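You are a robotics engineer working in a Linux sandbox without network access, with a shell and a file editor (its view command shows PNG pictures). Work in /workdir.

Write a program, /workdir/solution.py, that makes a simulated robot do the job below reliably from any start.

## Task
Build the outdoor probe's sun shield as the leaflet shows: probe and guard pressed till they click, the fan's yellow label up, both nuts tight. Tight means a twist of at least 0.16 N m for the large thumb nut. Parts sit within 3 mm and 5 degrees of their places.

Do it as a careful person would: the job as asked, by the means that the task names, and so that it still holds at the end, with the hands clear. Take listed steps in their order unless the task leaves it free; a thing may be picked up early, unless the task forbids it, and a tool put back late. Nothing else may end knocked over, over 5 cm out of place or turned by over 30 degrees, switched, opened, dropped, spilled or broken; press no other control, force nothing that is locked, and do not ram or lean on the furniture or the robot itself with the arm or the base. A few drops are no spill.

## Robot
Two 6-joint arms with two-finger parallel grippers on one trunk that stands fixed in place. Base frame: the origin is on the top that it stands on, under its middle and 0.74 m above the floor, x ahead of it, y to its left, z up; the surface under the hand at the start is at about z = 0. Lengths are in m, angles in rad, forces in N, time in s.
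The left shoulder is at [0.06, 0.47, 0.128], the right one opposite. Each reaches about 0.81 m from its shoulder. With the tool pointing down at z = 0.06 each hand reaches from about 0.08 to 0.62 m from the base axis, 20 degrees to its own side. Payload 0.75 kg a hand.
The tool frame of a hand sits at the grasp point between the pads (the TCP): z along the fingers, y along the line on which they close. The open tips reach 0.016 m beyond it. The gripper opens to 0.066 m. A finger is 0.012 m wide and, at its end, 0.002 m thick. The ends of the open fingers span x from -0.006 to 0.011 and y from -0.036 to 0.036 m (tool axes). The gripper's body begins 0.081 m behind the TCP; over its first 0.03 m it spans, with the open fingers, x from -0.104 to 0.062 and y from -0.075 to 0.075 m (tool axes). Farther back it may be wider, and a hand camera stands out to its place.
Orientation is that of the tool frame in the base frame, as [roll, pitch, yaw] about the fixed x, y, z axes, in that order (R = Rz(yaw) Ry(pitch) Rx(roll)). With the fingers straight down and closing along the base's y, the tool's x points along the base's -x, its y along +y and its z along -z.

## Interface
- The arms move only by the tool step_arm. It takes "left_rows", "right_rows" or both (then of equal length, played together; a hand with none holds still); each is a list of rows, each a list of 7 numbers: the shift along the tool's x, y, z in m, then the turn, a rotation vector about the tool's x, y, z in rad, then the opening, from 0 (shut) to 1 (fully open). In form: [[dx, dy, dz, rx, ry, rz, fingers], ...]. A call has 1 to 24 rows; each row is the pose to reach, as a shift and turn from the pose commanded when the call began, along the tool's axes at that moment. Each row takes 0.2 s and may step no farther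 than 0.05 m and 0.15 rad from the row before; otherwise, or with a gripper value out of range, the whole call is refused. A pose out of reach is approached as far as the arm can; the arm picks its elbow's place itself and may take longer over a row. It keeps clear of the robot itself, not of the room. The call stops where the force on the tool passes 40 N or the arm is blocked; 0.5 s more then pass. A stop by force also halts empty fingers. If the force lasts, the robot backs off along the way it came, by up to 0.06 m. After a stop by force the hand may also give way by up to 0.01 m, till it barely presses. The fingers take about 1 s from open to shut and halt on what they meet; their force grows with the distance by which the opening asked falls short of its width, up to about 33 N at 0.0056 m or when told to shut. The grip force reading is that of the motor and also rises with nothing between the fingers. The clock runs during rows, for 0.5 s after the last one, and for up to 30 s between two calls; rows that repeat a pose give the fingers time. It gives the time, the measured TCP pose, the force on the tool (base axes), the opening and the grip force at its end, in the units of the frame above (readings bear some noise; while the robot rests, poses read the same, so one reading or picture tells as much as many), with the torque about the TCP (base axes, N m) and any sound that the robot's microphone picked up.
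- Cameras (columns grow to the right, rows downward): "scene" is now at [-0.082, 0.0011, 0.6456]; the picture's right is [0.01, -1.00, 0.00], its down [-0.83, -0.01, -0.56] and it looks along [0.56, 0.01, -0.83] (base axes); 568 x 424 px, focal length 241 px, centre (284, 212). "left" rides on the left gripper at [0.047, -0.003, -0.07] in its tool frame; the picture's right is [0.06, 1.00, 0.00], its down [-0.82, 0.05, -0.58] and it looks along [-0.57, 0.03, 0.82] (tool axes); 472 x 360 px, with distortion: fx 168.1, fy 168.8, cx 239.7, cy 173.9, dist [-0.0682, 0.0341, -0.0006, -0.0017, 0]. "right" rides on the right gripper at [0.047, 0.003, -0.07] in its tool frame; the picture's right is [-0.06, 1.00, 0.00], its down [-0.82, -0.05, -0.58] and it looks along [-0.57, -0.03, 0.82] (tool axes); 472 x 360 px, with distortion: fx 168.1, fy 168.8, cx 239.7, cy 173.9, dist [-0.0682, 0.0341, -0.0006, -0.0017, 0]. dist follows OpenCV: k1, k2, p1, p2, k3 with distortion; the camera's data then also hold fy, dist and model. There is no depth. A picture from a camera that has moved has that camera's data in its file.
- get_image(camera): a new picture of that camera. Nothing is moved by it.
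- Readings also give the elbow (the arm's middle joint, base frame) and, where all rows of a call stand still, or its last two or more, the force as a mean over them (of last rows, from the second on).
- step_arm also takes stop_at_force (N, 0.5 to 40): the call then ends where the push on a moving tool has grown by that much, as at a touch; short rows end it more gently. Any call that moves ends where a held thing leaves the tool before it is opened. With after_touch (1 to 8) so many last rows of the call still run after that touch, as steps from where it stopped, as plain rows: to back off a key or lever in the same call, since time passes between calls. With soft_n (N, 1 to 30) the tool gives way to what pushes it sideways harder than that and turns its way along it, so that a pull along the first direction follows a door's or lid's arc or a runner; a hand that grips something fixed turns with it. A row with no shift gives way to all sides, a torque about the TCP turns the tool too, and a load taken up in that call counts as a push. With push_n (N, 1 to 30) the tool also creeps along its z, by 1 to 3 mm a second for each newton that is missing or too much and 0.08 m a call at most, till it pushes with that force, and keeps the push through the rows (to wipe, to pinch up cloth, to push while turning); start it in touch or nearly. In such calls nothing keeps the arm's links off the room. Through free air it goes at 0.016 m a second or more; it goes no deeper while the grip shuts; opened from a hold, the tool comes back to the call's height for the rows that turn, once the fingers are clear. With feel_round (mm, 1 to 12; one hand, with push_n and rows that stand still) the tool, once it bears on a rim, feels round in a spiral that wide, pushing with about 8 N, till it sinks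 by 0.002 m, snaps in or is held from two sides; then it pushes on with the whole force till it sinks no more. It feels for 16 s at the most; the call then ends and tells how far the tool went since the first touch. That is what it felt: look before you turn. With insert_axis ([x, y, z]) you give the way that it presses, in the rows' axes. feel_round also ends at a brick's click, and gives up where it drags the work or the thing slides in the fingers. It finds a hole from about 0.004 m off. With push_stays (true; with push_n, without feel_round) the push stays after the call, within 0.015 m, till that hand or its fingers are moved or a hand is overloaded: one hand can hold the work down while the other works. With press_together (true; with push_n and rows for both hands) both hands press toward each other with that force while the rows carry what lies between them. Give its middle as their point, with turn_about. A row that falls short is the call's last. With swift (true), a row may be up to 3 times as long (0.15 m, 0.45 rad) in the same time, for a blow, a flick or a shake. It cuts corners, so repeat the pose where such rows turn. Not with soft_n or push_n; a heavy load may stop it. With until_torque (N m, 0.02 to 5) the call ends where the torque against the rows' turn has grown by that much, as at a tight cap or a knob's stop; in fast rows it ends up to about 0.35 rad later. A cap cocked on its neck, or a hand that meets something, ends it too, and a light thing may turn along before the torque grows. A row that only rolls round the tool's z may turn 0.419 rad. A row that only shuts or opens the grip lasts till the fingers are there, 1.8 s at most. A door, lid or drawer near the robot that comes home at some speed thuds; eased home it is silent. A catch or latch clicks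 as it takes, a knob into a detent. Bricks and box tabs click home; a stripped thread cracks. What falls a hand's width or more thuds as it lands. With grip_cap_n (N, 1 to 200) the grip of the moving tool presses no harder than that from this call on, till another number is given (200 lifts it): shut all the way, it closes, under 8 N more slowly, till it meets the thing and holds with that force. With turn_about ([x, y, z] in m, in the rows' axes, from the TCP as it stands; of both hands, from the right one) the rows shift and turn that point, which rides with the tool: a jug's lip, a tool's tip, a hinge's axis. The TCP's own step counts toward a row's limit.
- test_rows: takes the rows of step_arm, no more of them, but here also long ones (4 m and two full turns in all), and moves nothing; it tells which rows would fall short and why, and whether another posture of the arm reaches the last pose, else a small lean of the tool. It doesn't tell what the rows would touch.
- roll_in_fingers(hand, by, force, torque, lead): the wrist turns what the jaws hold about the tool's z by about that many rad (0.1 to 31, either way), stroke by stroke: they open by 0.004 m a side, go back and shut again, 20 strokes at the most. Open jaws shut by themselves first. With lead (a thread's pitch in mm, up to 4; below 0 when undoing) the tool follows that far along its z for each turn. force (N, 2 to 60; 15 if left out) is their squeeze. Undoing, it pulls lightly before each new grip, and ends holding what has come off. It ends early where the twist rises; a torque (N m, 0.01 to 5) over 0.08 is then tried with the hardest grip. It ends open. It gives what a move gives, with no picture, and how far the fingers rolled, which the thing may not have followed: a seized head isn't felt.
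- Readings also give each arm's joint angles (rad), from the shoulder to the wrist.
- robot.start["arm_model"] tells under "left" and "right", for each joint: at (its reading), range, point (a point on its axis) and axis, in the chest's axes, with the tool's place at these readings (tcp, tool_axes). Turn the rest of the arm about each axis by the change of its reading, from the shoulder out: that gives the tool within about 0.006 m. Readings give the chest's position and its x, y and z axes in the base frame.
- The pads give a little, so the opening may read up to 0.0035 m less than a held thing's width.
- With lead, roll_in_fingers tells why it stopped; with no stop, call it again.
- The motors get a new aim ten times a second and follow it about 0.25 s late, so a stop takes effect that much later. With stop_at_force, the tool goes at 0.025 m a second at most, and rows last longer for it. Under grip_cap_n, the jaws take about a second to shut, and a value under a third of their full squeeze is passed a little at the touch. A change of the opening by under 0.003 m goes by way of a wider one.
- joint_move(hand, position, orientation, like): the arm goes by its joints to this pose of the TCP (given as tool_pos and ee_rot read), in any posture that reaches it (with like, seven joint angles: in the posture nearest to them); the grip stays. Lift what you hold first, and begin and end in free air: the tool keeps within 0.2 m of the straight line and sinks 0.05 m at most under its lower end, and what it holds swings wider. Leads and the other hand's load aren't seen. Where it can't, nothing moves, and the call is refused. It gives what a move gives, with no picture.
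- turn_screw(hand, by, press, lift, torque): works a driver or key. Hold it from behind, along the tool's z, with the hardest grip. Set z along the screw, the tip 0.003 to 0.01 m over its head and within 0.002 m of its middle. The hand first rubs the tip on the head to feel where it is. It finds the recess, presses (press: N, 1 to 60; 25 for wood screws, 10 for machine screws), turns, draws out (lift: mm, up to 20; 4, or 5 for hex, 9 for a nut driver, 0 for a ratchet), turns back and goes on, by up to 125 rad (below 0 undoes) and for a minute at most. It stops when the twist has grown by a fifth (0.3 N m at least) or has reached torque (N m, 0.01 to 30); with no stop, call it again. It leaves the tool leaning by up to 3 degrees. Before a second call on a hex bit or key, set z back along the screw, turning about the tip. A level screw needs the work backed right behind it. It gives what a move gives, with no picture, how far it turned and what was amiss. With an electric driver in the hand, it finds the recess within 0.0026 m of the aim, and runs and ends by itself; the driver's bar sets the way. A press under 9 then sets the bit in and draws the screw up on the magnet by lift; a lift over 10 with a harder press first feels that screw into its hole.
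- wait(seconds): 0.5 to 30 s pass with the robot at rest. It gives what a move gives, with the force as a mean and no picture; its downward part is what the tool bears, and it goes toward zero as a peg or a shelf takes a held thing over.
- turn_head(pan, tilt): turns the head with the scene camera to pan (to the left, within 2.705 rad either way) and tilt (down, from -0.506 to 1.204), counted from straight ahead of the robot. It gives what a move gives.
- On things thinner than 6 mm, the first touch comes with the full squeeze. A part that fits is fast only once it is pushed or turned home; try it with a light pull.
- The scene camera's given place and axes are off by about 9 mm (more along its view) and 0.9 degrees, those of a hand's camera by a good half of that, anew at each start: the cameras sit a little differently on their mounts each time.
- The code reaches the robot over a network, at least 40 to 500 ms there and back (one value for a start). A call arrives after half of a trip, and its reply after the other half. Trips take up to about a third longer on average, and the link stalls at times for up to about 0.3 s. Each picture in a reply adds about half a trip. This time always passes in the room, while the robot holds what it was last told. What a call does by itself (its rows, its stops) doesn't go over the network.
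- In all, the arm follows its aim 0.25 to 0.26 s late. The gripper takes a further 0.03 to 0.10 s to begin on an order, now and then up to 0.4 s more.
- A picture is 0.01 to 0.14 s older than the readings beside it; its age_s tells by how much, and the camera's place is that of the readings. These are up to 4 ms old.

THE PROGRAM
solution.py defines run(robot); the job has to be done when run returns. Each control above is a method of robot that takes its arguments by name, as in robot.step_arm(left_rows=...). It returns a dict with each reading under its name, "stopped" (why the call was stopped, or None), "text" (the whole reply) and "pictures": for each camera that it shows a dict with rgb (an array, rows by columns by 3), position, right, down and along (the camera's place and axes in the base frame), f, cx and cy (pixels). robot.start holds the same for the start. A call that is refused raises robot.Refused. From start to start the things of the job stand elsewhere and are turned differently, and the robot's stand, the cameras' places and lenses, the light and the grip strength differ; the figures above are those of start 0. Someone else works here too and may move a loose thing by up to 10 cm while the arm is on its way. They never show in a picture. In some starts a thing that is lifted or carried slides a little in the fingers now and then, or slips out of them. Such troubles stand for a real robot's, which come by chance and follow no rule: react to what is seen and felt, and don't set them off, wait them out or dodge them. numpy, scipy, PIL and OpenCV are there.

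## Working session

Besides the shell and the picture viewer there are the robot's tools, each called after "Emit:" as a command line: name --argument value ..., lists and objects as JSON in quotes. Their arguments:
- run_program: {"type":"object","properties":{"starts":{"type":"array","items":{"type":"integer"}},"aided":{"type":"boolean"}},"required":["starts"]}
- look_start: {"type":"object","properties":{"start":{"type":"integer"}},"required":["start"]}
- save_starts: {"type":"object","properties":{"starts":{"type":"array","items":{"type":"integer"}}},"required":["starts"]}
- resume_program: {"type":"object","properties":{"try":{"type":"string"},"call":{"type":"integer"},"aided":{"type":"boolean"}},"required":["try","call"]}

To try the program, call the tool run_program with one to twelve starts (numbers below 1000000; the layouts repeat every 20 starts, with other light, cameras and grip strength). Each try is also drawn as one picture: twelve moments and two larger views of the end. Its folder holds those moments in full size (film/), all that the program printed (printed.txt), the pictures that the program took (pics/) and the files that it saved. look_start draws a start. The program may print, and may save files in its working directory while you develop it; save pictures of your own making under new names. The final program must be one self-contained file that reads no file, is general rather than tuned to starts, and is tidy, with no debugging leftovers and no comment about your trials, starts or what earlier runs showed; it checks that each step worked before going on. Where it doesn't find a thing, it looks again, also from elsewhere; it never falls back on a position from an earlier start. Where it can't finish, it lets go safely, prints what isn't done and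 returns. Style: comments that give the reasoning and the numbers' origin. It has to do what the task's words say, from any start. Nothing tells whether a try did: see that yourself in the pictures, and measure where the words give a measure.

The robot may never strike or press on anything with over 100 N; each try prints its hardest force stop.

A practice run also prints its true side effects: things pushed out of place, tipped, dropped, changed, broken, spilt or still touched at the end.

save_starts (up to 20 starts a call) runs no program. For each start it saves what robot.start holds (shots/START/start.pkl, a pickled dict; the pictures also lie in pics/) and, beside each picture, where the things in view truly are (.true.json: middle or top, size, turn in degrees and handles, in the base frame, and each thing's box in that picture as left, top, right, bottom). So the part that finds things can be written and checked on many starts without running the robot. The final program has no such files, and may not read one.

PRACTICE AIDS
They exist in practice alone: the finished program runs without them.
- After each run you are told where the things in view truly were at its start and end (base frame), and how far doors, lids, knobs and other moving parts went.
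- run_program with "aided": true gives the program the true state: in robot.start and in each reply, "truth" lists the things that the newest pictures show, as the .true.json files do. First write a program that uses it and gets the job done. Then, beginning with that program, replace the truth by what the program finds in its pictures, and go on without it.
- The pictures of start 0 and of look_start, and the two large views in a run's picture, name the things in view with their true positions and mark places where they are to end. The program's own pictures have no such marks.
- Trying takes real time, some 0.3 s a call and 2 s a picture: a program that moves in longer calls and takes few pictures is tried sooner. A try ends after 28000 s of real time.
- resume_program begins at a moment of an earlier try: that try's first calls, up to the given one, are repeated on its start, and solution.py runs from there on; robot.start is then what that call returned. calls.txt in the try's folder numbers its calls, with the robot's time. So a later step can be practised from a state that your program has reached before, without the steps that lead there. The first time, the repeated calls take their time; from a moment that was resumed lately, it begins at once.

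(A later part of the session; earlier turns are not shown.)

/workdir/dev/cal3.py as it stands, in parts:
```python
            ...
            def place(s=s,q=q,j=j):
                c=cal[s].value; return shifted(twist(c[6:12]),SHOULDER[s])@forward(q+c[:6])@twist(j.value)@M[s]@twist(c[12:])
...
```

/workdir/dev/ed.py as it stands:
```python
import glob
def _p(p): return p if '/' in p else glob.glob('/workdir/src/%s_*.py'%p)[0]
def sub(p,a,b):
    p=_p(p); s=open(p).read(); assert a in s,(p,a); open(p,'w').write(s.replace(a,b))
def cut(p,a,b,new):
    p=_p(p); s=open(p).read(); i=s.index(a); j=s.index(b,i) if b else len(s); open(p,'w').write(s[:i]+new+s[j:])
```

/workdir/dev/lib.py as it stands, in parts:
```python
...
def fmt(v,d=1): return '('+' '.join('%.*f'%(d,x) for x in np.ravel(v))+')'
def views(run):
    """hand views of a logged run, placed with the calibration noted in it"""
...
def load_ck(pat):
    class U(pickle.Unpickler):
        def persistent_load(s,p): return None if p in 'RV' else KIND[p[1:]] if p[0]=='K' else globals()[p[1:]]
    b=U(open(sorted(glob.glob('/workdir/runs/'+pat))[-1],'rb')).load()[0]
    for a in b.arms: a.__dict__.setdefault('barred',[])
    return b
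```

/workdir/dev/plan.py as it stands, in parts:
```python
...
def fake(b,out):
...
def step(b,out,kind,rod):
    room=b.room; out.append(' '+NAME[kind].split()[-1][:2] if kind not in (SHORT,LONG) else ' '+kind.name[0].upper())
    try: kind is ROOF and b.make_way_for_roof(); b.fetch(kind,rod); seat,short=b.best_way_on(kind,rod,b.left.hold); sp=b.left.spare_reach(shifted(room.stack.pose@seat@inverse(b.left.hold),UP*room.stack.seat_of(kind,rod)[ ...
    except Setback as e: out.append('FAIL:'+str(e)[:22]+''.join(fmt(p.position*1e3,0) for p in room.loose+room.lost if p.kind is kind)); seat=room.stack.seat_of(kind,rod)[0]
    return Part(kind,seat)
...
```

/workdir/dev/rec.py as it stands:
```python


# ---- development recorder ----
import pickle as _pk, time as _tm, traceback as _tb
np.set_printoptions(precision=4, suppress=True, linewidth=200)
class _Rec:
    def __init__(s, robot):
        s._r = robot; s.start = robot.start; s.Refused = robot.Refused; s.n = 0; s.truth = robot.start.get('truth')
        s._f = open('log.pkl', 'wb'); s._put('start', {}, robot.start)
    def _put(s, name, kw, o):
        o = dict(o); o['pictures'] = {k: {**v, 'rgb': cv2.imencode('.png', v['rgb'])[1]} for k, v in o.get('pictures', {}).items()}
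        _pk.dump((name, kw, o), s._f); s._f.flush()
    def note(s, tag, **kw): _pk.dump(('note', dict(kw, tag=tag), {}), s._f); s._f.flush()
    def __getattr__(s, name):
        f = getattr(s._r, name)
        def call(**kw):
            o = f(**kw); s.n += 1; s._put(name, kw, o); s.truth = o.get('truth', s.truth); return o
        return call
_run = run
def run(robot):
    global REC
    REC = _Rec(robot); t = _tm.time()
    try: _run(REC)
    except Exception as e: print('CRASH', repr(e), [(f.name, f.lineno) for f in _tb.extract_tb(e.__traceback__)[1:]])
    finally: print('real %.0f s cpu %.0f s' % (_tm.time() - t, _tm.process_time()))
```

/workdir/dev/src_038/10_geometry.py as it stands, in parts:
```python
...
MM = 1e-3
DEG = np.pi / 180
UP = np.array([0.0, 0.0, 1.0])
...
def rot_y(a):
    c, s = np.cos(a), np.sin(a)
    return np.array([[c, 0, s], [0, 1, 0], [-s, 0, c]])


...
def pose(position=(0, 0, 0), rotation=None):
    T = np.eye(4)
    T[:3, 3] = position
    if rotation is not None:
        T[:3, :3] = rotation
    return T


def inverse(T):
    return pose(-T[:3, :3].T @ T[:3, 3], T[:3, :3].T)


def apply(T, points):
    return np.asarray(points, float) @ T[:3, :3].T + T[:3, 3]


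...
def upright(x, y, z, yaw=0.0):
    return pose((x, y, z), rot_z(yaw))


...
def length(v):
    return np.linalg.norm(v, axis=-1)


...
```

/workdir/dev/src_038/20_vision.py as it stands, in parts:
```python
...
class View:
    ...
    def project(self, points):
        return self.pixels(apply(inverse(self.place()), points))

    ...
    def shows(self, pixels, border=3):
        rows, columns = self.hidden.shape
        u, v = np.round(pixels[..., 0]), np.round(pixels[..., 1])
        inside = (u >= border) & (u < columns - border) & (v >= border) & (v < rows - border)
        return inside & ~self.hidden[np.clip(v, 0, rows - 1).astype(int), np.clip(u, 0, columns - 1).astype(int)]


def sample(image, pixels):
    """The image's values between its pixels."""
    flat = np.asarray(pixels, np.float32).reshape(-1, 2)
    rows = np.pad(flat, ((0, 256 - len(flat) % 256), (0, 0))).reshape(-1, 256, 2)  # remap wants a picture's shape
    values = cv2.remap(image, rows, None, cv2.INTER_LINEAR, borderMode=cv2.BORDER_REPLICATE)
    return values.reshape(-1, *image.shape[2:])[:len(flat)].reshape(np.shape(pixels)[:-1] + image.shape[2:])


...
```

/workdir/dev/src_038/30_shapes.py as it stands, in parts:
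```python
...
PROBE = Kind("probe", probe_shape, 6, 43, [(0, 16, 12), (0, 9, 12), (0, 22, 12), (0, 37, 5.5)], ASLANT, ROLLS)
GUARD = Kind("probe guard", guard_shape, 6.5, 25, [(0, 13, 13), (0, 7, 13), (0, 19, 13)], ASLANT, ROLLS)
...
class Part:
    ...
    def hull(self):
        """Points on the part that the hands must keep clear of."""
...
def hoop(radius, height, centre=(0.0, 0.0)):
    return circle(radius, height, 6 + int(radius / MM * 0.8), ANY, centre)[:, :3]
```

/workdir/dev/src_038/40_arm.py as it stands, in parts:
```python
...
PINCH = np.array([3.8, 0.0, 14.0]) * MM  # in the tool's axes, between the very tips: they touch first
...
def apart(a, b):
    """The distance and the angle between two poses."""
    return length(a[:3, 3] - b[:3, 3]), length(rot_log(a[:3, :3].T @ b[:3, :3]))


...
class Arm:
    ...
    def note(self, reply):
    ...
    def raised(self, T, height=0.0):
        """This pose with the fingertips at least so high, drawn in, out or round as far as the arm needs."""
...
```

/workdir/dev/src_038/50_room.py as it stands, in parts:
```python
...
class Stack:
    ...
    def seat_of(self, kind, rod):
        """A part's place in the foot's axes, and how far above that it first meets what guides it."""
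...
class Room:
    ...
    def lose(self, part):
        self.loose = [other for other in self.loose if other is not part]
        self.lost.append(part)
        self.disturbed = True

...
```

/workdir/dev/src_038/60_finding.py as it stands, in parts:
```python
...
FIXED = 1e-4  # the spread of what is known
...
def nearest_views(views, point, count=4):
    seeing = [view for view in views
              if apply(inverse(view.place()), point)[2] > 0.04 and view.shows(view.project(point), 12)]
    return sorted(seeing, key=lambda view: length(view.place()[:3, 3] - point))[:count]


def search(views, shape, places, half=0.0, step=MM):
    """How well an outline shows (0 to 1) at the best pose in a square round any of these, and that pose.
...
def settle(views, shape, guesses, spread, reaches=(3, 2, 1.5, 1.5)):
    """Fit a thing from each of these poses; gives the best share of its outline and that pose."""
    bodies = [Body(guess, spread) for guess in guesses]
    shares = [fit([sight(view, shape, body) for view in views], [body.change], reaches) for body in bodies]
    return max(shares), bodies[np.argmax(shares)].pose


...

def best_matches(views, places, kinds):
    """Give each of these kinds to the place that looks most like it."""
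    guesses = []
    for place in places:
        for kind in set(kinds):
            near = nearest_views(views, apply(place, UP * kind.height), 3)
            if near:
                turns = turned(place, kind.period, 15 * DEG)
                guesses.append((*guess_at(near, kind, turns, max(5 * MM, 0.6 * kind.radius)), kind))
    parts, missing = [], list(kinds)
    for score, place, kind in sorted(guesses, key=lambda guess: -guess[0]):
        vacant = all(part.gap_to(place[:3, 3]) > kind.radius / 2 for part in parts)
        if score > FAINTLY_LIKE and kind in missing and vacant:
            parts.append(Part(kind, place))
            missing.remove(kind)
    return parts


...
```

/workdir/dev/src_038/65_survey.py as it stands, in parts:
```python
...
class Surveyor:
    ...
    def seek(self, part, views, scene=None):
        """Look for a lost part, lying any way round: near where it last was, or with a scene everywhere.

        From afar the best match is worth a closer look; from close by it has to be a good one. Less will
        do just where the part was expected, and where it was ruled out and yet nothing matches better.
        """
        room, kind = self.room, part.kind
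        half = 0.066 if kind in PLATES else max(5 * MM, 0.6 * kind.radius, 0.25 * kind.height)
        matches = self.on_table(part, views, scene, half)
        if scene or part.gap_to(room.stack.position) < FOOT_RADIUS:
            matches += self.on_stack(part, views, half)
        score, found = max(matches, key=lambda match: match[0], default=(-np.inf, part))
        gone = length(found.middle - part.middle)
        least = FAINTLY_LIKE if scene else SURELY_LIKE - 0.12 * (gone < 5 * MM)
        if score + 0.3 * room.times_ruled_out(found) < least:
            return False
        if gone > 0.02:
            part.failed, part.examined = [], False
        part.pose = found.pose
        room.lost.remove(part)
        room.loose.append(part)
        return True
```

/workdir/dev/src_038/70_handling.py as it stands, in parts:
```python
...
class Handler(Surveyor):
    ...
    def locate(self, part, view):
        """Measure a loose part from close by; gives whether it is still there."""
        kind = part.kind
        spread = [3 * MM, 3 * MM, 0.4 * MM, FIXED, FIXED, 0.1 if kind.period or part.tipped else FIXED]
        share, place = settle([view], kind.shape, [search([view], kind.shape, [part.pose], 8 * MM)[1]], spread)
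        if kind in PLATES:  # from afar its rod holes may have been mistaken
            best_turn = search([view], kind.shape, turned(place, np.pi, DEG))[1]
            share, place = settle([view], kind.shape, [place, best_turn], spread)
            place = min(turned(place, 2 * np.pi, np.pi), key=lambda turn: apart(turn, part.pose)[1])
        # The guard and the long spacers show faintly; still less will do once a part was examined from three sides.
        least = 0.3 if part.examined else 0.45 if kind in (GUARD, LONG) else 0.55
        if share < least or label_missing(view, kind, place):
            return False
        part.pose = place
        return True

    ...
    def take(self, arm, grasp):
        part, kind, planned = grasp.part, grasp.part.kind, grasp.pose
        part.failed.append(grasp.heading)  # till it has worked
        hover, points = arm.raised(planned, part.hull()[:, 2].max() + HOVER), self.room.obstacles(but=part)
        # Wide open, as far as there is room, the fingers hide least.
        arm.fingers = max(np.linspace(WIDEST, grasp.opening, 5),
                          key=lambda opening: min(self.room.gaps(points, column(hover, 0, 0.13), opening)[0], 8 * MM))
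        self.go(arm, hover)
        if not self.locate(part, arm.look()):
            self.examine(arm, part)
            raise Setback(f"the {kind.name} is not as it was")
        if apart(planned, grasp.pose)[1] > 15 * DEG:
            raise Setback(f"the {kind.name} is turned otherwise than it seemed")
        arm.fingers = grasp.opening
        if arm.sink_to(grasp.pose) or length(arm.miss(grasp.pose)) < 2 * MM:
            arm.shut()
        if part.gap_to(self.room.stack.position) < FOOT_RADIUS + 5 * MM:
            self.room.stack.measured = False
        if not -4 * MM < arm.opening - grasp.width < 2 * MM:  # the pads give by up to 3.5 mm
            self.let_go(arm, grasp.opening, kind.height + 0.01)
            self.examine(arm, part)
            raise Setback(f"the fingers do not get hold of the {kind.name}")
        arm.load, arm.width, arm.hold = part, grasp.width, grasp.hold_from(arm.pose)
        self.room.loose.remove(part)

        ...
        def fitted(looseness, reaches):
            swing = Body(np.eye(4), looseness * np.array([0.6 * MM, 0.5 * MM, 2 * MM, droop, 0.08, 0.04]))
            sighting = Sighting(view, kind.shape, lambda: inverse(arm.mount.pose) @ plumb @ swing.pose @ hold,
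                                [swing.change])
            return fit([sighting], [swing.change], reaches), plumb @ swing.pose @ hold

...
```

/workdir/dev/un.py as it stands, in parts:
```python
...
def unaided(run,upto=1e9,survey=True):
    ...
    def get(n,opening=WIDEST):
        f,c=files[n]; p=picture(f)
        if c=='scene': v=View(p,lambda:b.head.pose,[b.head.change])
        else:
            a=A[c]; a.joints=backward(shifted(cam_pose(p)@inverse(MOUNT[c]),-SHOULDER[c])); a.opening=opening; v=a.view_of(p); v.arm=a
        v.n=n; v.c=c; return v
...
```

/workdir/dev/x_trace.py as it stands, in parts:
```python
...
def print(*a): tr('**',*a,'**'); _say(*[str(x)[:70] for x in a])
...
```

View /workdir/v/a.png

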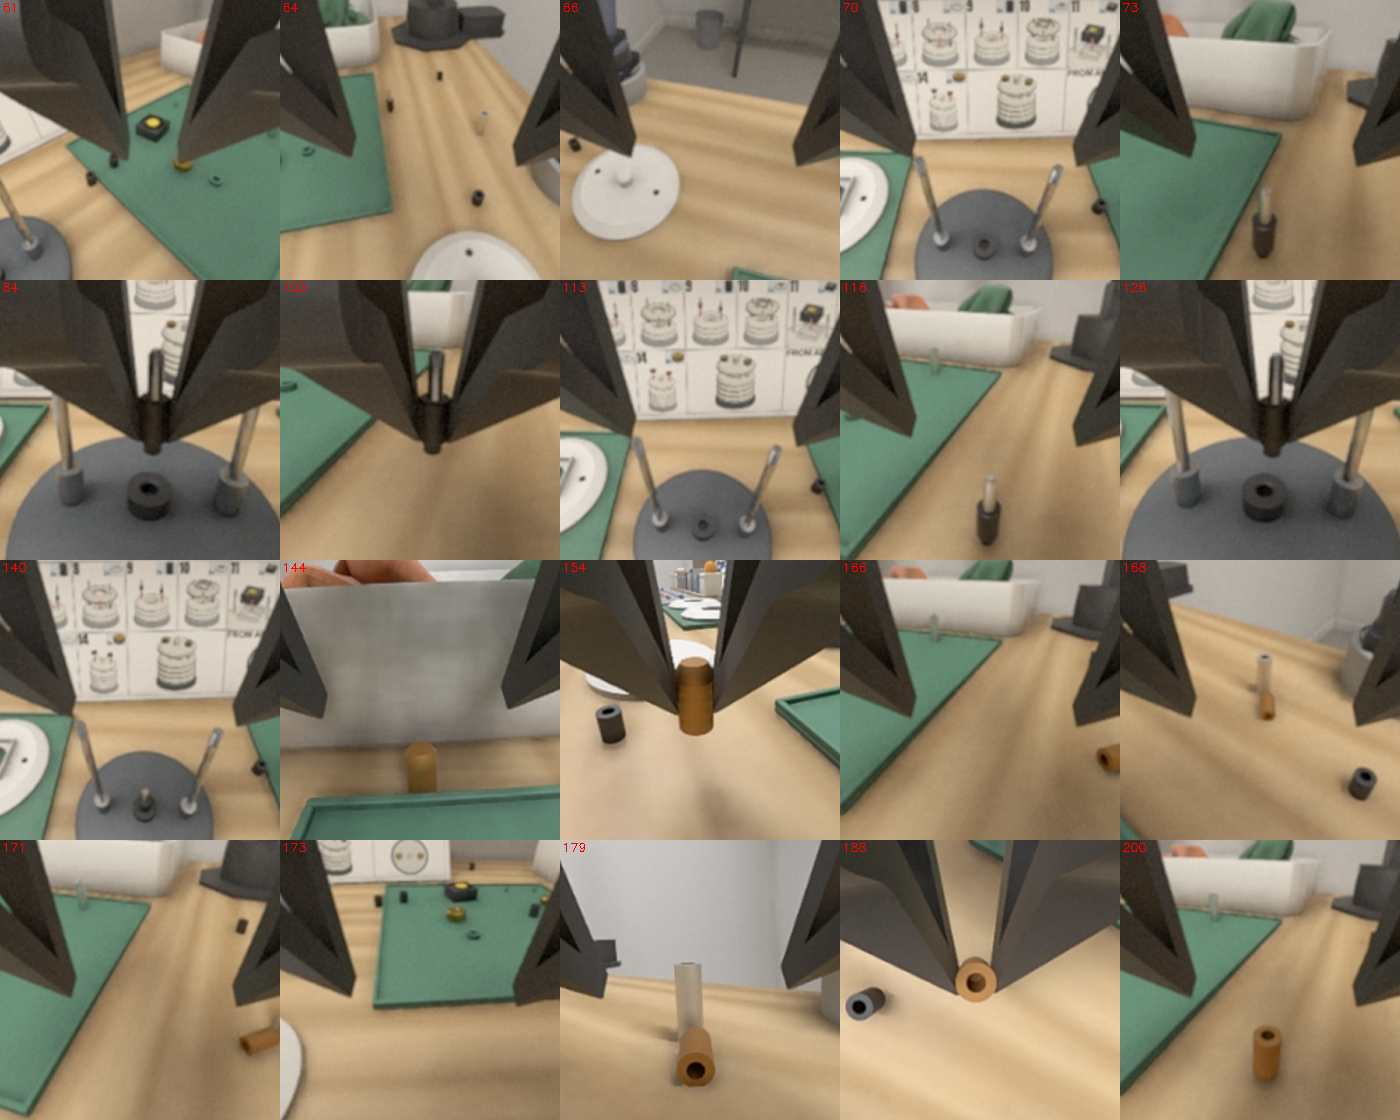

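```bash
cd /workdir && python - <<'E'
exec(open('dev/ed.py').read())
sub('60','''def best_matches(views, places, kinds):''','''def ends_mistaken(views, kind, place):
    """Whether this is the guard, and lies the other way round: only the dark bore tells its open end."""
    def evidence(view):
        sight_line = apply(inverse(place), view.place()[:3, 3]) - UP * kind.height / 2
        capped, squarely = sight_line[2] > 0, (abs(sight_line[2]) - kind.height / 2) / length(sight_line)
        middle, rim = (sample(view.rgb, view.project(apply(place, hoop(radius, capped * kind.height))))[:, 0]
                       for radius in (MM, 4.6 * MM))
        darkness = np.clip(0.8 - middle.min() / np.percentile(rim + 1, 60), -0.15, 0.15)
        shown = view.shows(view.project(apply(place, UP * capped * kind.height)))
        return (darkness if capped else -darkness) * shown * max(squarely - 0.3, 0) / length(sight_line) ** 2

    return kind is GUARD and sum(map(evidence, nearest_views(views, place[:3, 3]))) > 0


def best_matches(views, places, kinds):''')
E
cat > /tmp/a.py <<'E'
exec(open('/workdir/dev/un.py').read())
def ratio(view,place,kind=GUARD):
    sight_line = apply(inverse(place), view.place()[:3, 3]) - UP * kind.height / 2
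    capped, squarely = sight_line[2] > 0, (abs(sight_line[2]) - kind.height / 2) / length(sight_line)
    middle, rim = (sample(view.rgb, view.project(apply(place, hoop(radius, capped * kind.height))))[:, 0] for radius in (MM, 4.6 * MM))
    return '%s%.2f(sq%.1f d%.0f)'%('c' if capped else 'o',middle.min()/np.percentile(rim+1,60),squarely,length(sight_line)*100)
def loc(v,p): return settle([v],GUARD.shape,[search([v],GUARD.shape,[p],8*MM)[1]],[3*MM,3*MM,.4*MM,FIXED,FIXED,.1])
if sys.argv[1]=='0':
    b=unaided('038_start228'); g=[p for p in b.room.loose if p.kind is GUARD][0]
    v=b.get(144); print('upright',ratio(v,loc(v,g.pose)[1]))
    g.pose=upright(.159,-.039,0); b.room.lose(g); vs=[b.get(n) for n in (168,171,173)]; print(b.seek(g,vs),fmt(g.middle*1e3),fmt(g.pose[:3,2],2),[ratio(v,g.pose) for v in vs],ends_mistaken(vs,GUARD,g.pose))
    v=b.get(179); s,p=loc(v,g.pose); print(s,ratio(v,p),ends_mistaken([v],GUARD,p))
    for n in b.ns:
        if n>=200:
            v=b.get(n); t=apply(v.arm.pose,PINCH)
            if .045<t[2]<.052: s,p=loc(v,upright(*t[:2],0)); print(n,'%.2f'%s,ratio(v,p),end='; ')
else:
  for r in sorted(glob.glob('/workdir/runs/03[025]_*')):
    try: b=load_ck(os.path.basename(r)+'/ck_*_1.pkl')
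    except Exception: continue
    V=views(r); g=[p for p in b.room.loose+getattr(b.room,'lost',[]) if p.kind is GUARD][0].pose
    for v in [v for v in V if v.tag=='take' and v.note['done']==1][:1]: print(r[-3:],ratio(v,loc(v,g)[1]),ratio(nearest_views(V[:22],g[:3,3])[0],g),end='; ')
E
export OMP_NUM_THREADS=1; (python /tmp/a.py 0 > /tmp/o1 2>&1 &  python /tmp/a.py 1 > /tmp/o2 2>&1; wait); cat /tmp/o1; echo; cat /tmp/o2
```

```text
upright c1.00(sq0.6 d11)
True (93.3 -82.7 6.5) (0.82 0.58 0.00) ['c0.47(sq0.7 d20)', 'c0.48(sq0.5 d18)', 'c0.91(sq0.1 d14)'] True
0.8235294117647058 c0.12(sq0.8 d9) True
200 0.83 c0.24(sq0.6 d12); 269 0.84 c0.26(sq0.6 d12); 334 0.92 c0.26(sq0.6 d12); 397 0.84 c0.23(sq0.6 d12); 443 0.89 c0.24(sq0.6 d12); 508 0.89 c0.22(sq0.6 d12); 570 0.89 c0.23(sq0.6 d12); 634 0.89 c0.27(sq0.6 d12); 699 0.81 c0.26(sq0.6 d12); 748 0.84 c0.24(sq0.6 d12); 810 0.86 c0.22(sq0.6 d12); 871 0.86 c0.23(sq0.6 d12); 908 0.89 c0.26(sq0.6 d12); 
149 c1.19(sq0.6 d13) c1.13(sq0.3 d21); 150 c1.20(sq0.6 d13) c1.27(sq0.9 d24); 151 c0.89(sq0.7 d12) c1.04(sq0.9 d27); 152 c1.21(sq0.6 d12) c1.27(sq0.8 d26); 153 c0.98(sq0.5 d15) c0.96(sq0.9 d24); 156 c1.17(sq0.7 d11) c1.14(sq0.8 d25); 158 c1.03(sq0.6 d12) c1.29(sq0.9 d25); 161 c0.93(sq0.6 d11) c0.96(sq0.8 d28); 162 c0.92(sq0.6 d12) c0.96(sq0.8 d27); 180 c1.00(sq0.7 d12) c1.19(sq0.9 d24); 181 c0.95(sq0.7 d12) c0.95(sq0.8 d28); 182 c0.95(sq0.6 d12) c1.00(sq0.8 d28); 183 c1.34(sq0.6 d12) c1.33(sq0.9 d24); 184 c1.20(sq0.6 d12) c1.28(sq0.9 d24); 185 c1.17(sq0.6 d11) c1.23(sq0.9 d25); 186 c0.89(sq0.6 d12) c0.99(sq0.8 d28); 187 c1.16(sq0.6 d11) c1.27(sq0.9 d23); 195 c0.92(sq0.6 d12) c1.07(sq0.9 d26); 197 c0.93(sq0.6 d12) c1.09(sq0.9 d24); 188 c1.03(sq0.6 d12) c1.10(sq0.8 d28); 189 c1.13(sq0.6 d12) c1.15(sq0.9 d25); 190 c1.19(sq0.6 d12) c1.35(sq0.9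 d25); 191 c0.96(sq0.7 d12) c1.04(sq0.9 d26); 192 c1.16(sq0.6 d13) c1.21(sq0.8 d26); 193 c1.30(sq0.6 d13) c1.31(sq0.9 d25); 194 c0.83(sq0.6 d13) c1.12(sq0.8 d27); 196 c1.27(sq0.6 d11) c1.13(sq0.8 d24); 198 c1.09(sq0.6 d12) c1.29(sq0.9 d25); 199 c1.08(sq0.5 d12) c1.10(sq0.8 d26); 
```

```bash
cd /workdir && python - <<'E'
exec(open('dev/ed.py').read())
cut('60','def ends_mistaken(','def best_matches(','''def right_way_round(views, kind, place):
    """This pose, or for the guard perhaps the one end for end: only the dark bore tells its open end.

    The middle of that end is at most half as bright as its rim, the middle of the cap about as bright.
    """
    def contradiction(view):
        sight_line = apply(inverse(place), view.place()[:3, 3]) - UP * kind.height / 2
        capped, squarely = sight_line[2] > 0, (abs(sight_line[2]) - kind.height / 2) / length(sight_line)
        middle, rim = (view.project(apply(place, hoop(radius, capped * kind.height))) for radius in (MM, 4.6 * MM))
        dark = sample(view.rgb, middle)[:, 0].min() < 0.65 * np.percentile(sample(view.rgb, rim)[:, 0], 60)
        weight = view.shows(middle).all() * max(squarely - 0.3, 0) / length(sight_line) ** 4
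        return weight if dark == capped else -weight

    if kind is GUARD and sum(map(contradiction, nearest_views(views, place[:3, 3]))) > 0:
        return place @ pose(UP * kind.height, rot_y(np.pi))
    return place


''')
sub('65','''        part.pose = found.pose
''','''        part.pose = right_way_round(views, kind, found.pose)
''')
sub('70','''        part.pose = place
        return True''','''        part.pose = right_way_round([view], kind, place)
        return True''')
sub('70','''        part, kind, planned = grasp.part, grasp.part.kind, grasp.pose
''','''        part, kind, expected = grasp.part, grasp.part.kind, grasp.part.pose
''')
sub('70','arm.raised(planned, part.hull()','arm.raised(grasp.pose, part.hull()')
sub('70','if apart(planned, grasp.pose)[1] > 15 * DEG:','if apart(expected, part.pose)[1] > 15 * DEG:')
E
grep -n "def rot_log" -A6 src/10_geometry.py; grep -n "def yaw_of" -A6 src/10_geometry.py; awk 'length>120' src/*.py
cat > /tmp/a.py <<'E'
exec(open('/workdir/dev/un.py').read())
exec(open('/workdir/dev/plan.py').read().split('\n',2)[2])
b=unaided('038_start228'); g=[p for p in b.room.loose if p.kind is GUARD][0]
print(b.locate(g,b.get(144)),fmt(g.pose[:3,2],2))
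g.pose=upright(.159,-.039,0); b.room.lose(g); vs=[b.get(n) for n in (168,171,173)]; print(b.seek(g,vs),fmt(g.middle*1e3),fmt(g.pose[:3,2],2))
print(b.locate(g,b.get(179)),fmt(g.pose[:3,2],2)); lying=g.pose
g.pose=was=upright(.159,-.039,0); print(b.locate(g,b.get(200)),fmt(g.pose[:3,2],2),fmt(g.middle*1e3),apart(was,g.pose)[1]/DEG); down=g.pose
b.room.stack.fitted.append(Part(PROBE,b.room.stack.seat_of(PROBE,0)[0])); out=[]; fake(b,out)
for p in (down,lying):
    b.room.loose=[q for q in b.room.loose if q.kind not in (GUARD,PROBE)]+[Part(GUARD,p)]; b.left.load=None; t=time.time()
    step(b,out,GUARD,0); print(''.join(out),round(time.time()-t)); out.clear()
E
OMP_NUM_THREADS=1 python /tmp/a.py; sed -n 1,200p dev/x_trace.py | cut -c1-200 | tail -42
```

```text
42:def rot_log(matrix):
43-    return Rotation.from_matrix(matrix).as_rotvec()
44-
45-
46-def pose(position=(0, 0, 0), rotation=None):
47-    T = np.eye(4)
48-    T[:3, 3] = position
75:def yaw_of(T):
76-    """How a thing is turned; for one on its side, where its own axis points."""
77-    return np.arctan2(T[1, 2], T[0, 2]) if abs(T[2, 2]) < 0.5 else np.arctan2(-T[0, 1], T[1, 1])
78-
79-
80-def levelled(T, height):
81-    return upright(*T[:2, 3], height, yaw_of(T))
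True (0.00 0.00 1.00)
True (93.3 -82.7 6.5) (-0.82 -0.58 -0.00)
True (-0.82 -0.57 0.00)
True (-0.00 0.00 -1.00) (160.2 -41.6 12.8) 179.99998089621664
 guR/50>t90/50> 58
 guR/50> 5
    b.nsurvey=getattr(b,'nsurvey',0)+1
    if b.nsurvey>MAXAGAIN: raise RuntimeError('dev abort')
    tr('AGAIN#%d'%b.robot.n); old(b)
MAXAGAIN=4
@_wrap(Handler,'examine')
def _(old,b,a,p): tr('EXAM#%d'%b.robot.n); old(b,a,p)
_M=[]
@_wrap(globals(),'match_fallen')
def _(old,*a): r=old(*a); _M.extend(r); return r
@_wrap(Surveyor,'seek')
def _(old,b,p,*a):
    _M.clear(); ok=old(b,p,*a); s=[m[0] for m in _M if m[1] is p.pose] or [max([m[0] for m in _M]+[0])]
    tr('SEEK',p.kind.name[:5],'%.2f'%s[0],fmt(p.middle*1e3,0)+'t%.0f'%(tilt_of(p.pose)/DEG) if ok else 'NONE','true'+rel(near(b.robot,NAME[p.kind],p.middle),p.middle)); return ok
def truly(b,p):
    s=b.room.stack; c=apply(s.pose@p.pose,(0,0,p.kind.height/2)); t=near(b.robot,NAME[p.kind],c); f=near(b.robot,'shield foot',c)
    if t and f: tr('TRUE'+rel(t,c+(f['centre']-s.position)*(1,1,0))+('y%.0f'%(wrap((t['yaw']-f['yaw'])*DEG,p.kind.period)/DEG) if p.kind.period else ''))
@_wrap(Builder,'check_seat')
def _(old,b):
    tr('|#%d'%b.robot.n); p=b.room.stack.fitted[-1]
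    try: old(b); tr('ok')
    finally: truly(b,p)
@_wrap(Tightener,'at_nut')
def _(old,b,nut,w):
    tr('   ',w.__name__,'#%d'%b.robot.n,nl=True); r=old(b,nut,w); tr(r)
    if b.robot.truth: b.left.look(); truly(b,nut)
    return r
@_wrap(Job,'next_step')
def _(old,b):
    n=len(b.room.stack.fitted)
    if b.open_table is not None: checkpoint(b,n)
    tr(n,'tighten' if b.nut_to_tighten() else STEPS[n][0].name[:9] if n<18 else 'final','#%d'%b.robot.n,nl=True); old(b)
_say=print
def print(*a): tr('**',*a,'**'); _say(*[str(x)[:70] for x in a])
_Job=Job; _run0=run
def run(robot):
    global JOB,Job
    JOB,_=restore(robot)
    if JOB is None: JOB=Job(robot)
    def Job(robot):
        global Job
        Job=_Job; return JOB
    _run0(robot); print('sim %.0f s, %d calls'%(JOB.left.reply['time_s'],robot.n))
```

```bash
cd /workdir; ls; ls src dev tools; cat tools/build.sh; cat tools/dev.sh; diff -r src dev/src_038
```

```text
__pycache__
dev
pics
runs
shots
solution.py
src
start0
tools
v
dev:
base0.py
cal1.py
cal2.py
cal3.py
cal4.py
cal5.py
cal6.py
cals.pkl
dims.py
ed.py
exams.py
fing.py
fr.py
kin.py
lg.py
lib.py
nut.py
plan.py
plan2.py
rec.py
scenes.py
seek.py
seek2.py
solution_037.py
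solution_038.py
src_028
src_030
src_032
src_035
src_037
src_038
sv.py
t1.py
t2.py
t3.py
t4.py
t5.py
tr.py
un.py
vis.py
x_aided.py
x_base.py
x_body.py
x_data.py
x_drop.py
x_fine.py
x_grasp.py
x_id.py
x_ins.py
x_lie.py
x_nut.py
x_nut2.py
x_pop.py
x_stress.py
x_trace.py
x_util.py

src:
10_geometry.py
20_vision.py
30_shapes.py
40_arm.py
50_room.py
60_finding.py
65_survey.py
70_handling.py
80_building.py
85_nuts.py
90_run.py

tools:
build.sh
dev.sh
mont.py
odd.sh
tab.py
up.py
#!/bin/bash
# build.sh [extra files...] : src + extras (+ recorder if any extra is given)
cd /workdir; if [ $# -gt 0 ]; then cat src/*.py "$@" dev/rec.py > solution.py; else cat src/*.py > solution.py; fi; python -m py_compile solution.py && wc -l solution.py
#!/bin/bash
/workdir/tools/build.sh dev/x_util.py dev/x_trace.py "$@"
diff -r src/60_finding.py dev/src_038/60_finding.py
200,217d199
< def right_way_round(views, kind, place):
<     """This pose, or for the guard perhaps the one end for end: only the dark bore tells its open end.
< 
<     The middle of that end is at most half as bright as its rim, the middle of the cap about as bright.
<     """
<     def contradiction(view):
<         sight_line = apply(inverse(place), view.place()[:3, 3]) - UP * kind.height / 2
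<         capped, squarely = sight_line[2] > 0, (abs(sight_line[2]) - kind.height / 2) / length(sight_line)
<         middle, rim = (view.project(apply(place, hoop(radius, capped * kind.height))) for radius in (MM, 4.6 * MM))
<         dark = sample(view.rgb, middle)[:, 0].min() < 0.65 * np.percentile(sample(view.rgb, rim)[:, 0], 60)
<         weight = view.shows(middle).all() * max(squarely - 0.3, 0) / length(sight_line) ** 4
<         return weight if dark == capped else -weight
< 
<     if kind is GUARD and sum(map(contradiction, nearest_views(views, place[:3, 3]))) > 0:
<         return place @ pose(UP * kind.height, rot_y(np.pi))
<     return place
< 
< 
diff -r src/65_survey.py dev/src_038/65_survey.py
247c247
<         part.pose = right_way_round(views, kind, found.pose)
---
>         part.pose = found.pose
diff -r src/70_handling.py dev/src_038/70_handling.py
128c128
<         part.pose = right_way_round([view], kind, place)
---
>         part.pose = place
151c151
<         part, kind, expected = grasp.part, grasp.part.kind, grasp.part.pose
---
>         part, kind, planned = grasp.part, grasp.part.kind, grasp.pose
153c153
<         hover, points = arm.raised(grasp.pose, part.hull()[:, 2].max() + HOVER), self.room.obstacles(but=part)
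---
>         hover, points = arm.raised(planned, part.hull()[:, 2].max() + HOVER), self.room.obstacles(but=part)
161c161
<         if apart(expected, part.pose)[1] > 15 * DEG:
---
>         if apart(planned, grasp.pose)[1] > 15 * DEG:
```

```bash
cd /workdir; cat dev/x_drop.py; cat dev/x_stress.py; cat dev/x_trace.py
```

```text
# ---- experiment: let parts fall out at a random row of their carry ----
import random
DROP={'row':None}
def inject(robot):
    plain=robot.step_arm
    def step_arm(**kw):
        s='left' if 'left_rows' in kw else 'right'; a=getattr(JOB,s); rows=kw[s+'_rows']
        if a.load and DROP['row'] is not None and any(f.name=='travel' for f in __import__('traceback').extract_stack()):
            k=min(DROP['row'],len(rows)-1) if len(rows)<24 else DROP['row']
            if k<len(rows):
                rows=[r[:6]+[r[6] if i<k-1 else (a.width+5*MM)/WIDEST] for i,r in enumerate(rows[:k+2])]
                plain(**{s+'_rows':rows}); o=plain(**{s+'_rows':[[0]*7]}); DROP['row']=None
                return dict(o,stopped='injected',text=o['text']+'\nDROP %d'%k)
            DROP['row']-=len(rows)
        return plain(**kw)
    robot.step_arm=step_arm
    return random.Random(int(robot.start['left_tool_pos'][0]*1e4)*7+int(robot.start['left_tool_pos'][1]*1e4))
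MAXAGAIN=12

_run1=run
def run(robot):
    rnd=inject(robot); todo=set(rnd.sample([0,1,2,3,5,7,8,10,11,12,13,14,15,16,17],2)); old=Builder.fetch
    def fetch(b,kind,rod):
        n=len(b.room.stack.fitted)
        if n in todo: todo.remove(n); DROP['row']=rnd.randint(2,22)
        return old(b,kind,rod)
    Builder.fetch=fetch; _run1(robot)
MAXAGAIN=6

# ---- development trace: wraps the program, changes nothing in it ----
_T=open('trace.txt','w')
def tr(*a,nl=False): _T.write(('\n' if nl else ' ')+' '.join(map(str,a))); _T.flush()
def _wrap(owner,name):
    def deco(f):
        old=owner[name] if isinstance(owner,dict) else getattr(owner,name)
        def new(*a,**k): return f(old,*a,**k)
        if isinstance(owner,dict): owner[name]=new
        else: setattr(owner,name,new)
    return deco
_F=[]
@_wrap(globals(),'fit')
def _(old,*a,**k): _F.append(old(*a,**k)); return _F[-1]
@_wrap(globals(),'settle')
def _(old,views,shape,guesses,*a,**k):
    s,p=old(views,shape,guesses,*a,**k); c=sys._getframe(2).f_code.co_name; d=(p-guesses[0])[:3,3]*1e3
    if c in ('match_fallen','take_stock','find_stack_and_boards','find_discs','<listcomp>'): return s,p
    tr({'locate':'loc','measure_stack':'stk','guide_offset':'tip','sits_well':'sit'}.get(c,c)+'%.0f'%(100*s)+(fmt(d,0) if length(d)>1.5 else '')+('t%.0f'%(tilt_of(p)/DEG) if tilt_of(p)>1.5*DEG else '')); return s,p
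@_wrap(Handler,'measure_hold')
def _(old,b,arm,view):
    h=arm.hold; _F.clear(); s=old(b,arm,view); d=(arm.hold-h)[:3,3]*1e3; t=apart(h,arm.hold)[1]/DEG
    tr('hold%.0f'%(100*_F[0])+('/%.0f'%(100*_F[1]) if _F[1]>_F[0]+.08 else '')+(fmt(d,0) if length(d)>1.5 else '')+('t%.0f'%t if t>3 else '')); return s
@_wrap(Arm,'look')
def _(old,a):
    a.robot.note(sys._getframe(2).f_code.co_name,kind=a.load and NAME[a.load.kind],hold=a.hold,stack=JOB.room.stack and JOB.room.stack.pose,done=len(JOB.room.stack.fitted)); return old(a)
@_wrap(Arm,'sink_to')
def _(old,a,goal,point=PINCH,*x,**k):
    ok=old(a,goal,point,*x,**k); m=rot_z(-a.bearing(goal[:3,3]))@a.miss(goal,point)*1e3
    tr(('v' if ok else 'BLOCK F%.0f'%a.force[2])+(fmt(m) if not ok or length(m[:2])>1.2 or m[2]<-2.5 else '')); return ok
@_wrap(Arm,'wiggle')
def _(old,a,p,*x): z=apply(a.pose,p)[2]; old(a,p,*x); tr('wig%.1f'%((apply(a.pose,p)[2]-z)*1e3))
@_wrap(Arm,'press')
def _(old,a,n,*x): old(a,n,*x); tr('p%d'%n)
@_wrap(Arm,'anchor')
def _(old,a): T=a.pose; old(a); tr('anc%.0f'%(apart(T,a.pose)[0]*1e3)+'!'*a.adrift)
@_wrap(Arm,'roll')
def _(old,a,q,*x,**k):
    g=a.goal; ok=old(a,q,*x,**k)
    if q>-2.84: tr(('S%.0f'%(length(a.miss(g,PINCH*UP)[:2])*1e3)+('' if ok else '@%.1f'%a.joints[5])) if k else 'r%.0f/%.0f'%((a.told-a.joints)[5]*1e3,100*a.reply['left_ft_torque'][2]))
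    return ok
@_wrap(Arm,'note')
def _(old,a,o):
    old(a,o); e=extra(o)
    if o.get('stopped') or 'heard' in e: tr('<#%d %s>'%(a.robot.n,'tq' if 'the torque' in e and 'heard' not in e else re.sub(r'stops so far.*?\| |\(the readings.*','',e)[:110]))
    if 'stops so far: 2' in e and 'passed its limit' in e: raise RuntimeError('dev abort')
@_wrap(Handler,'take')
def _(old,b,a,g): tr('[%s%.0f%s#%d'%(a.side[0].upper(),g.lean/DEG,'e'*int(g.endwise),b.robot.n)); old(b,a,g); tr('o%.1f]'%(a.opening*1e3))
@_wrap(Handler,'set_down')
def _(old,b,*x): tr('down'); p=old(b,*x); tr('@'+fmt(p.middle*1e3,0)+'t%.0f'%(tilt_of(p.pose)/DEG)*int(p.tipped)); return p
@_wrap(Surveyor,'make_out')
def _(old,b,s,v,k):
    old(b,s,v,k); tr('SURVEY#%d %d/%d'%(b.robot.n,len(b.room.loose),len(k)))
    for a in b.arms: a.of_fingers=[]; b.robot.note('cal',side=a.side,errors=a.errors.value,mount=a.mount.change.value)
@_wrap(Surveyor,'look_again')
def _(old,b):
    b.nsurvey=getattr(b,'nsurvey',0)+1
    if b.nsurvey>MAXAGAIN: raise RuntimeError('dev abort')
    tr('AGAIN#%d'%b.robot.n); old(b)
MAXAGAIN=4
@_wrap(Handler,'examine')
def _(old,b,a,p): tr('EXAM#%d'%b.robot.n); old(b,a,p)
_M=[]
@_wrap(globals(),'match_fallen')
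def _(old,*a): r=old(*a); _M.extend(r); return r
@_wrap(Surveyor,'seek')
def _(old,b,p,*a):
    _M.clear(); ok=old(b,p,*a); s=[m[0] for m in _M if m[1] is p.pose] or [max([m[0] for m in _M]+[0])]
    tr('SEEK',p.kind.name[:5],'%.2f'%s[0],fmt(p.middle*1e3,0)+'t%.0f'%(tilt_of(p.pose)/DEG) if ok else 'NONE','true'+rel(near(b.robot,NAME[p.kind],p.middle),p.middle)); return ok
def truly(b,p):
    s=b.room.stack; c=apply(s.pose@p.pose,(0,0,p.kind.height/2)); t=near(b.robot,NAME[p.kind],c); f=near(b.robot,'shield foot',c)
    if t and f: tr('TRUE'+rel(t,c+(f['centre']-s.position)*(1,1,0))+('y%.0f'%(wrap((t['yaw']-f['yaw'])*DEG,p.kind.period)/DEG) if p.kind.period else ''))
@_wrap(Builder,'check_seat')
def _(old,b):
    tr('|#%d'%b.robot.n); p=b.room.stack.fitted[-1]
    try: old(b); tr('ok')
    finally: truly(b,p)
@_wrap(Tightener,'at_nut')
def _(old,b,nut,w):
    tr('   ',w.__name__,'#%d'%b.robot.n,nl=True); r=old(b,nut,w); tr(r)
    if b.robot.truth: b.left.look(); truly(b,nut)
    return r
@_wrap(Job,'next_step')
def _(old,b):
    n=len(b.room.stack.fitted)
    if b.open_table is not None: checkpoint(b,n)
    tr(n,'tighten' if b.nut_to_tighten() else STEPS[n][0].name[:9] if n<18 else 'final','#%d'%b.robot.n,nl=True); old(b)
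_say=print
def print(*a): tr('**',*a,'**'); _say(*[str(x)[:70] for x in a])
_Job=Job; _run0=run
def run(robot):
    global JOB,Job
    JOB,_=restore(robot)
    if JOB is None: JOB=Job(robot)
    def Job(robot):
        global Job
        Job=_Job; return JOB
    _run0(robot); print('sim %.0f s, %d calls'%(JOB.left.reply['time_s'],robot.n))
```

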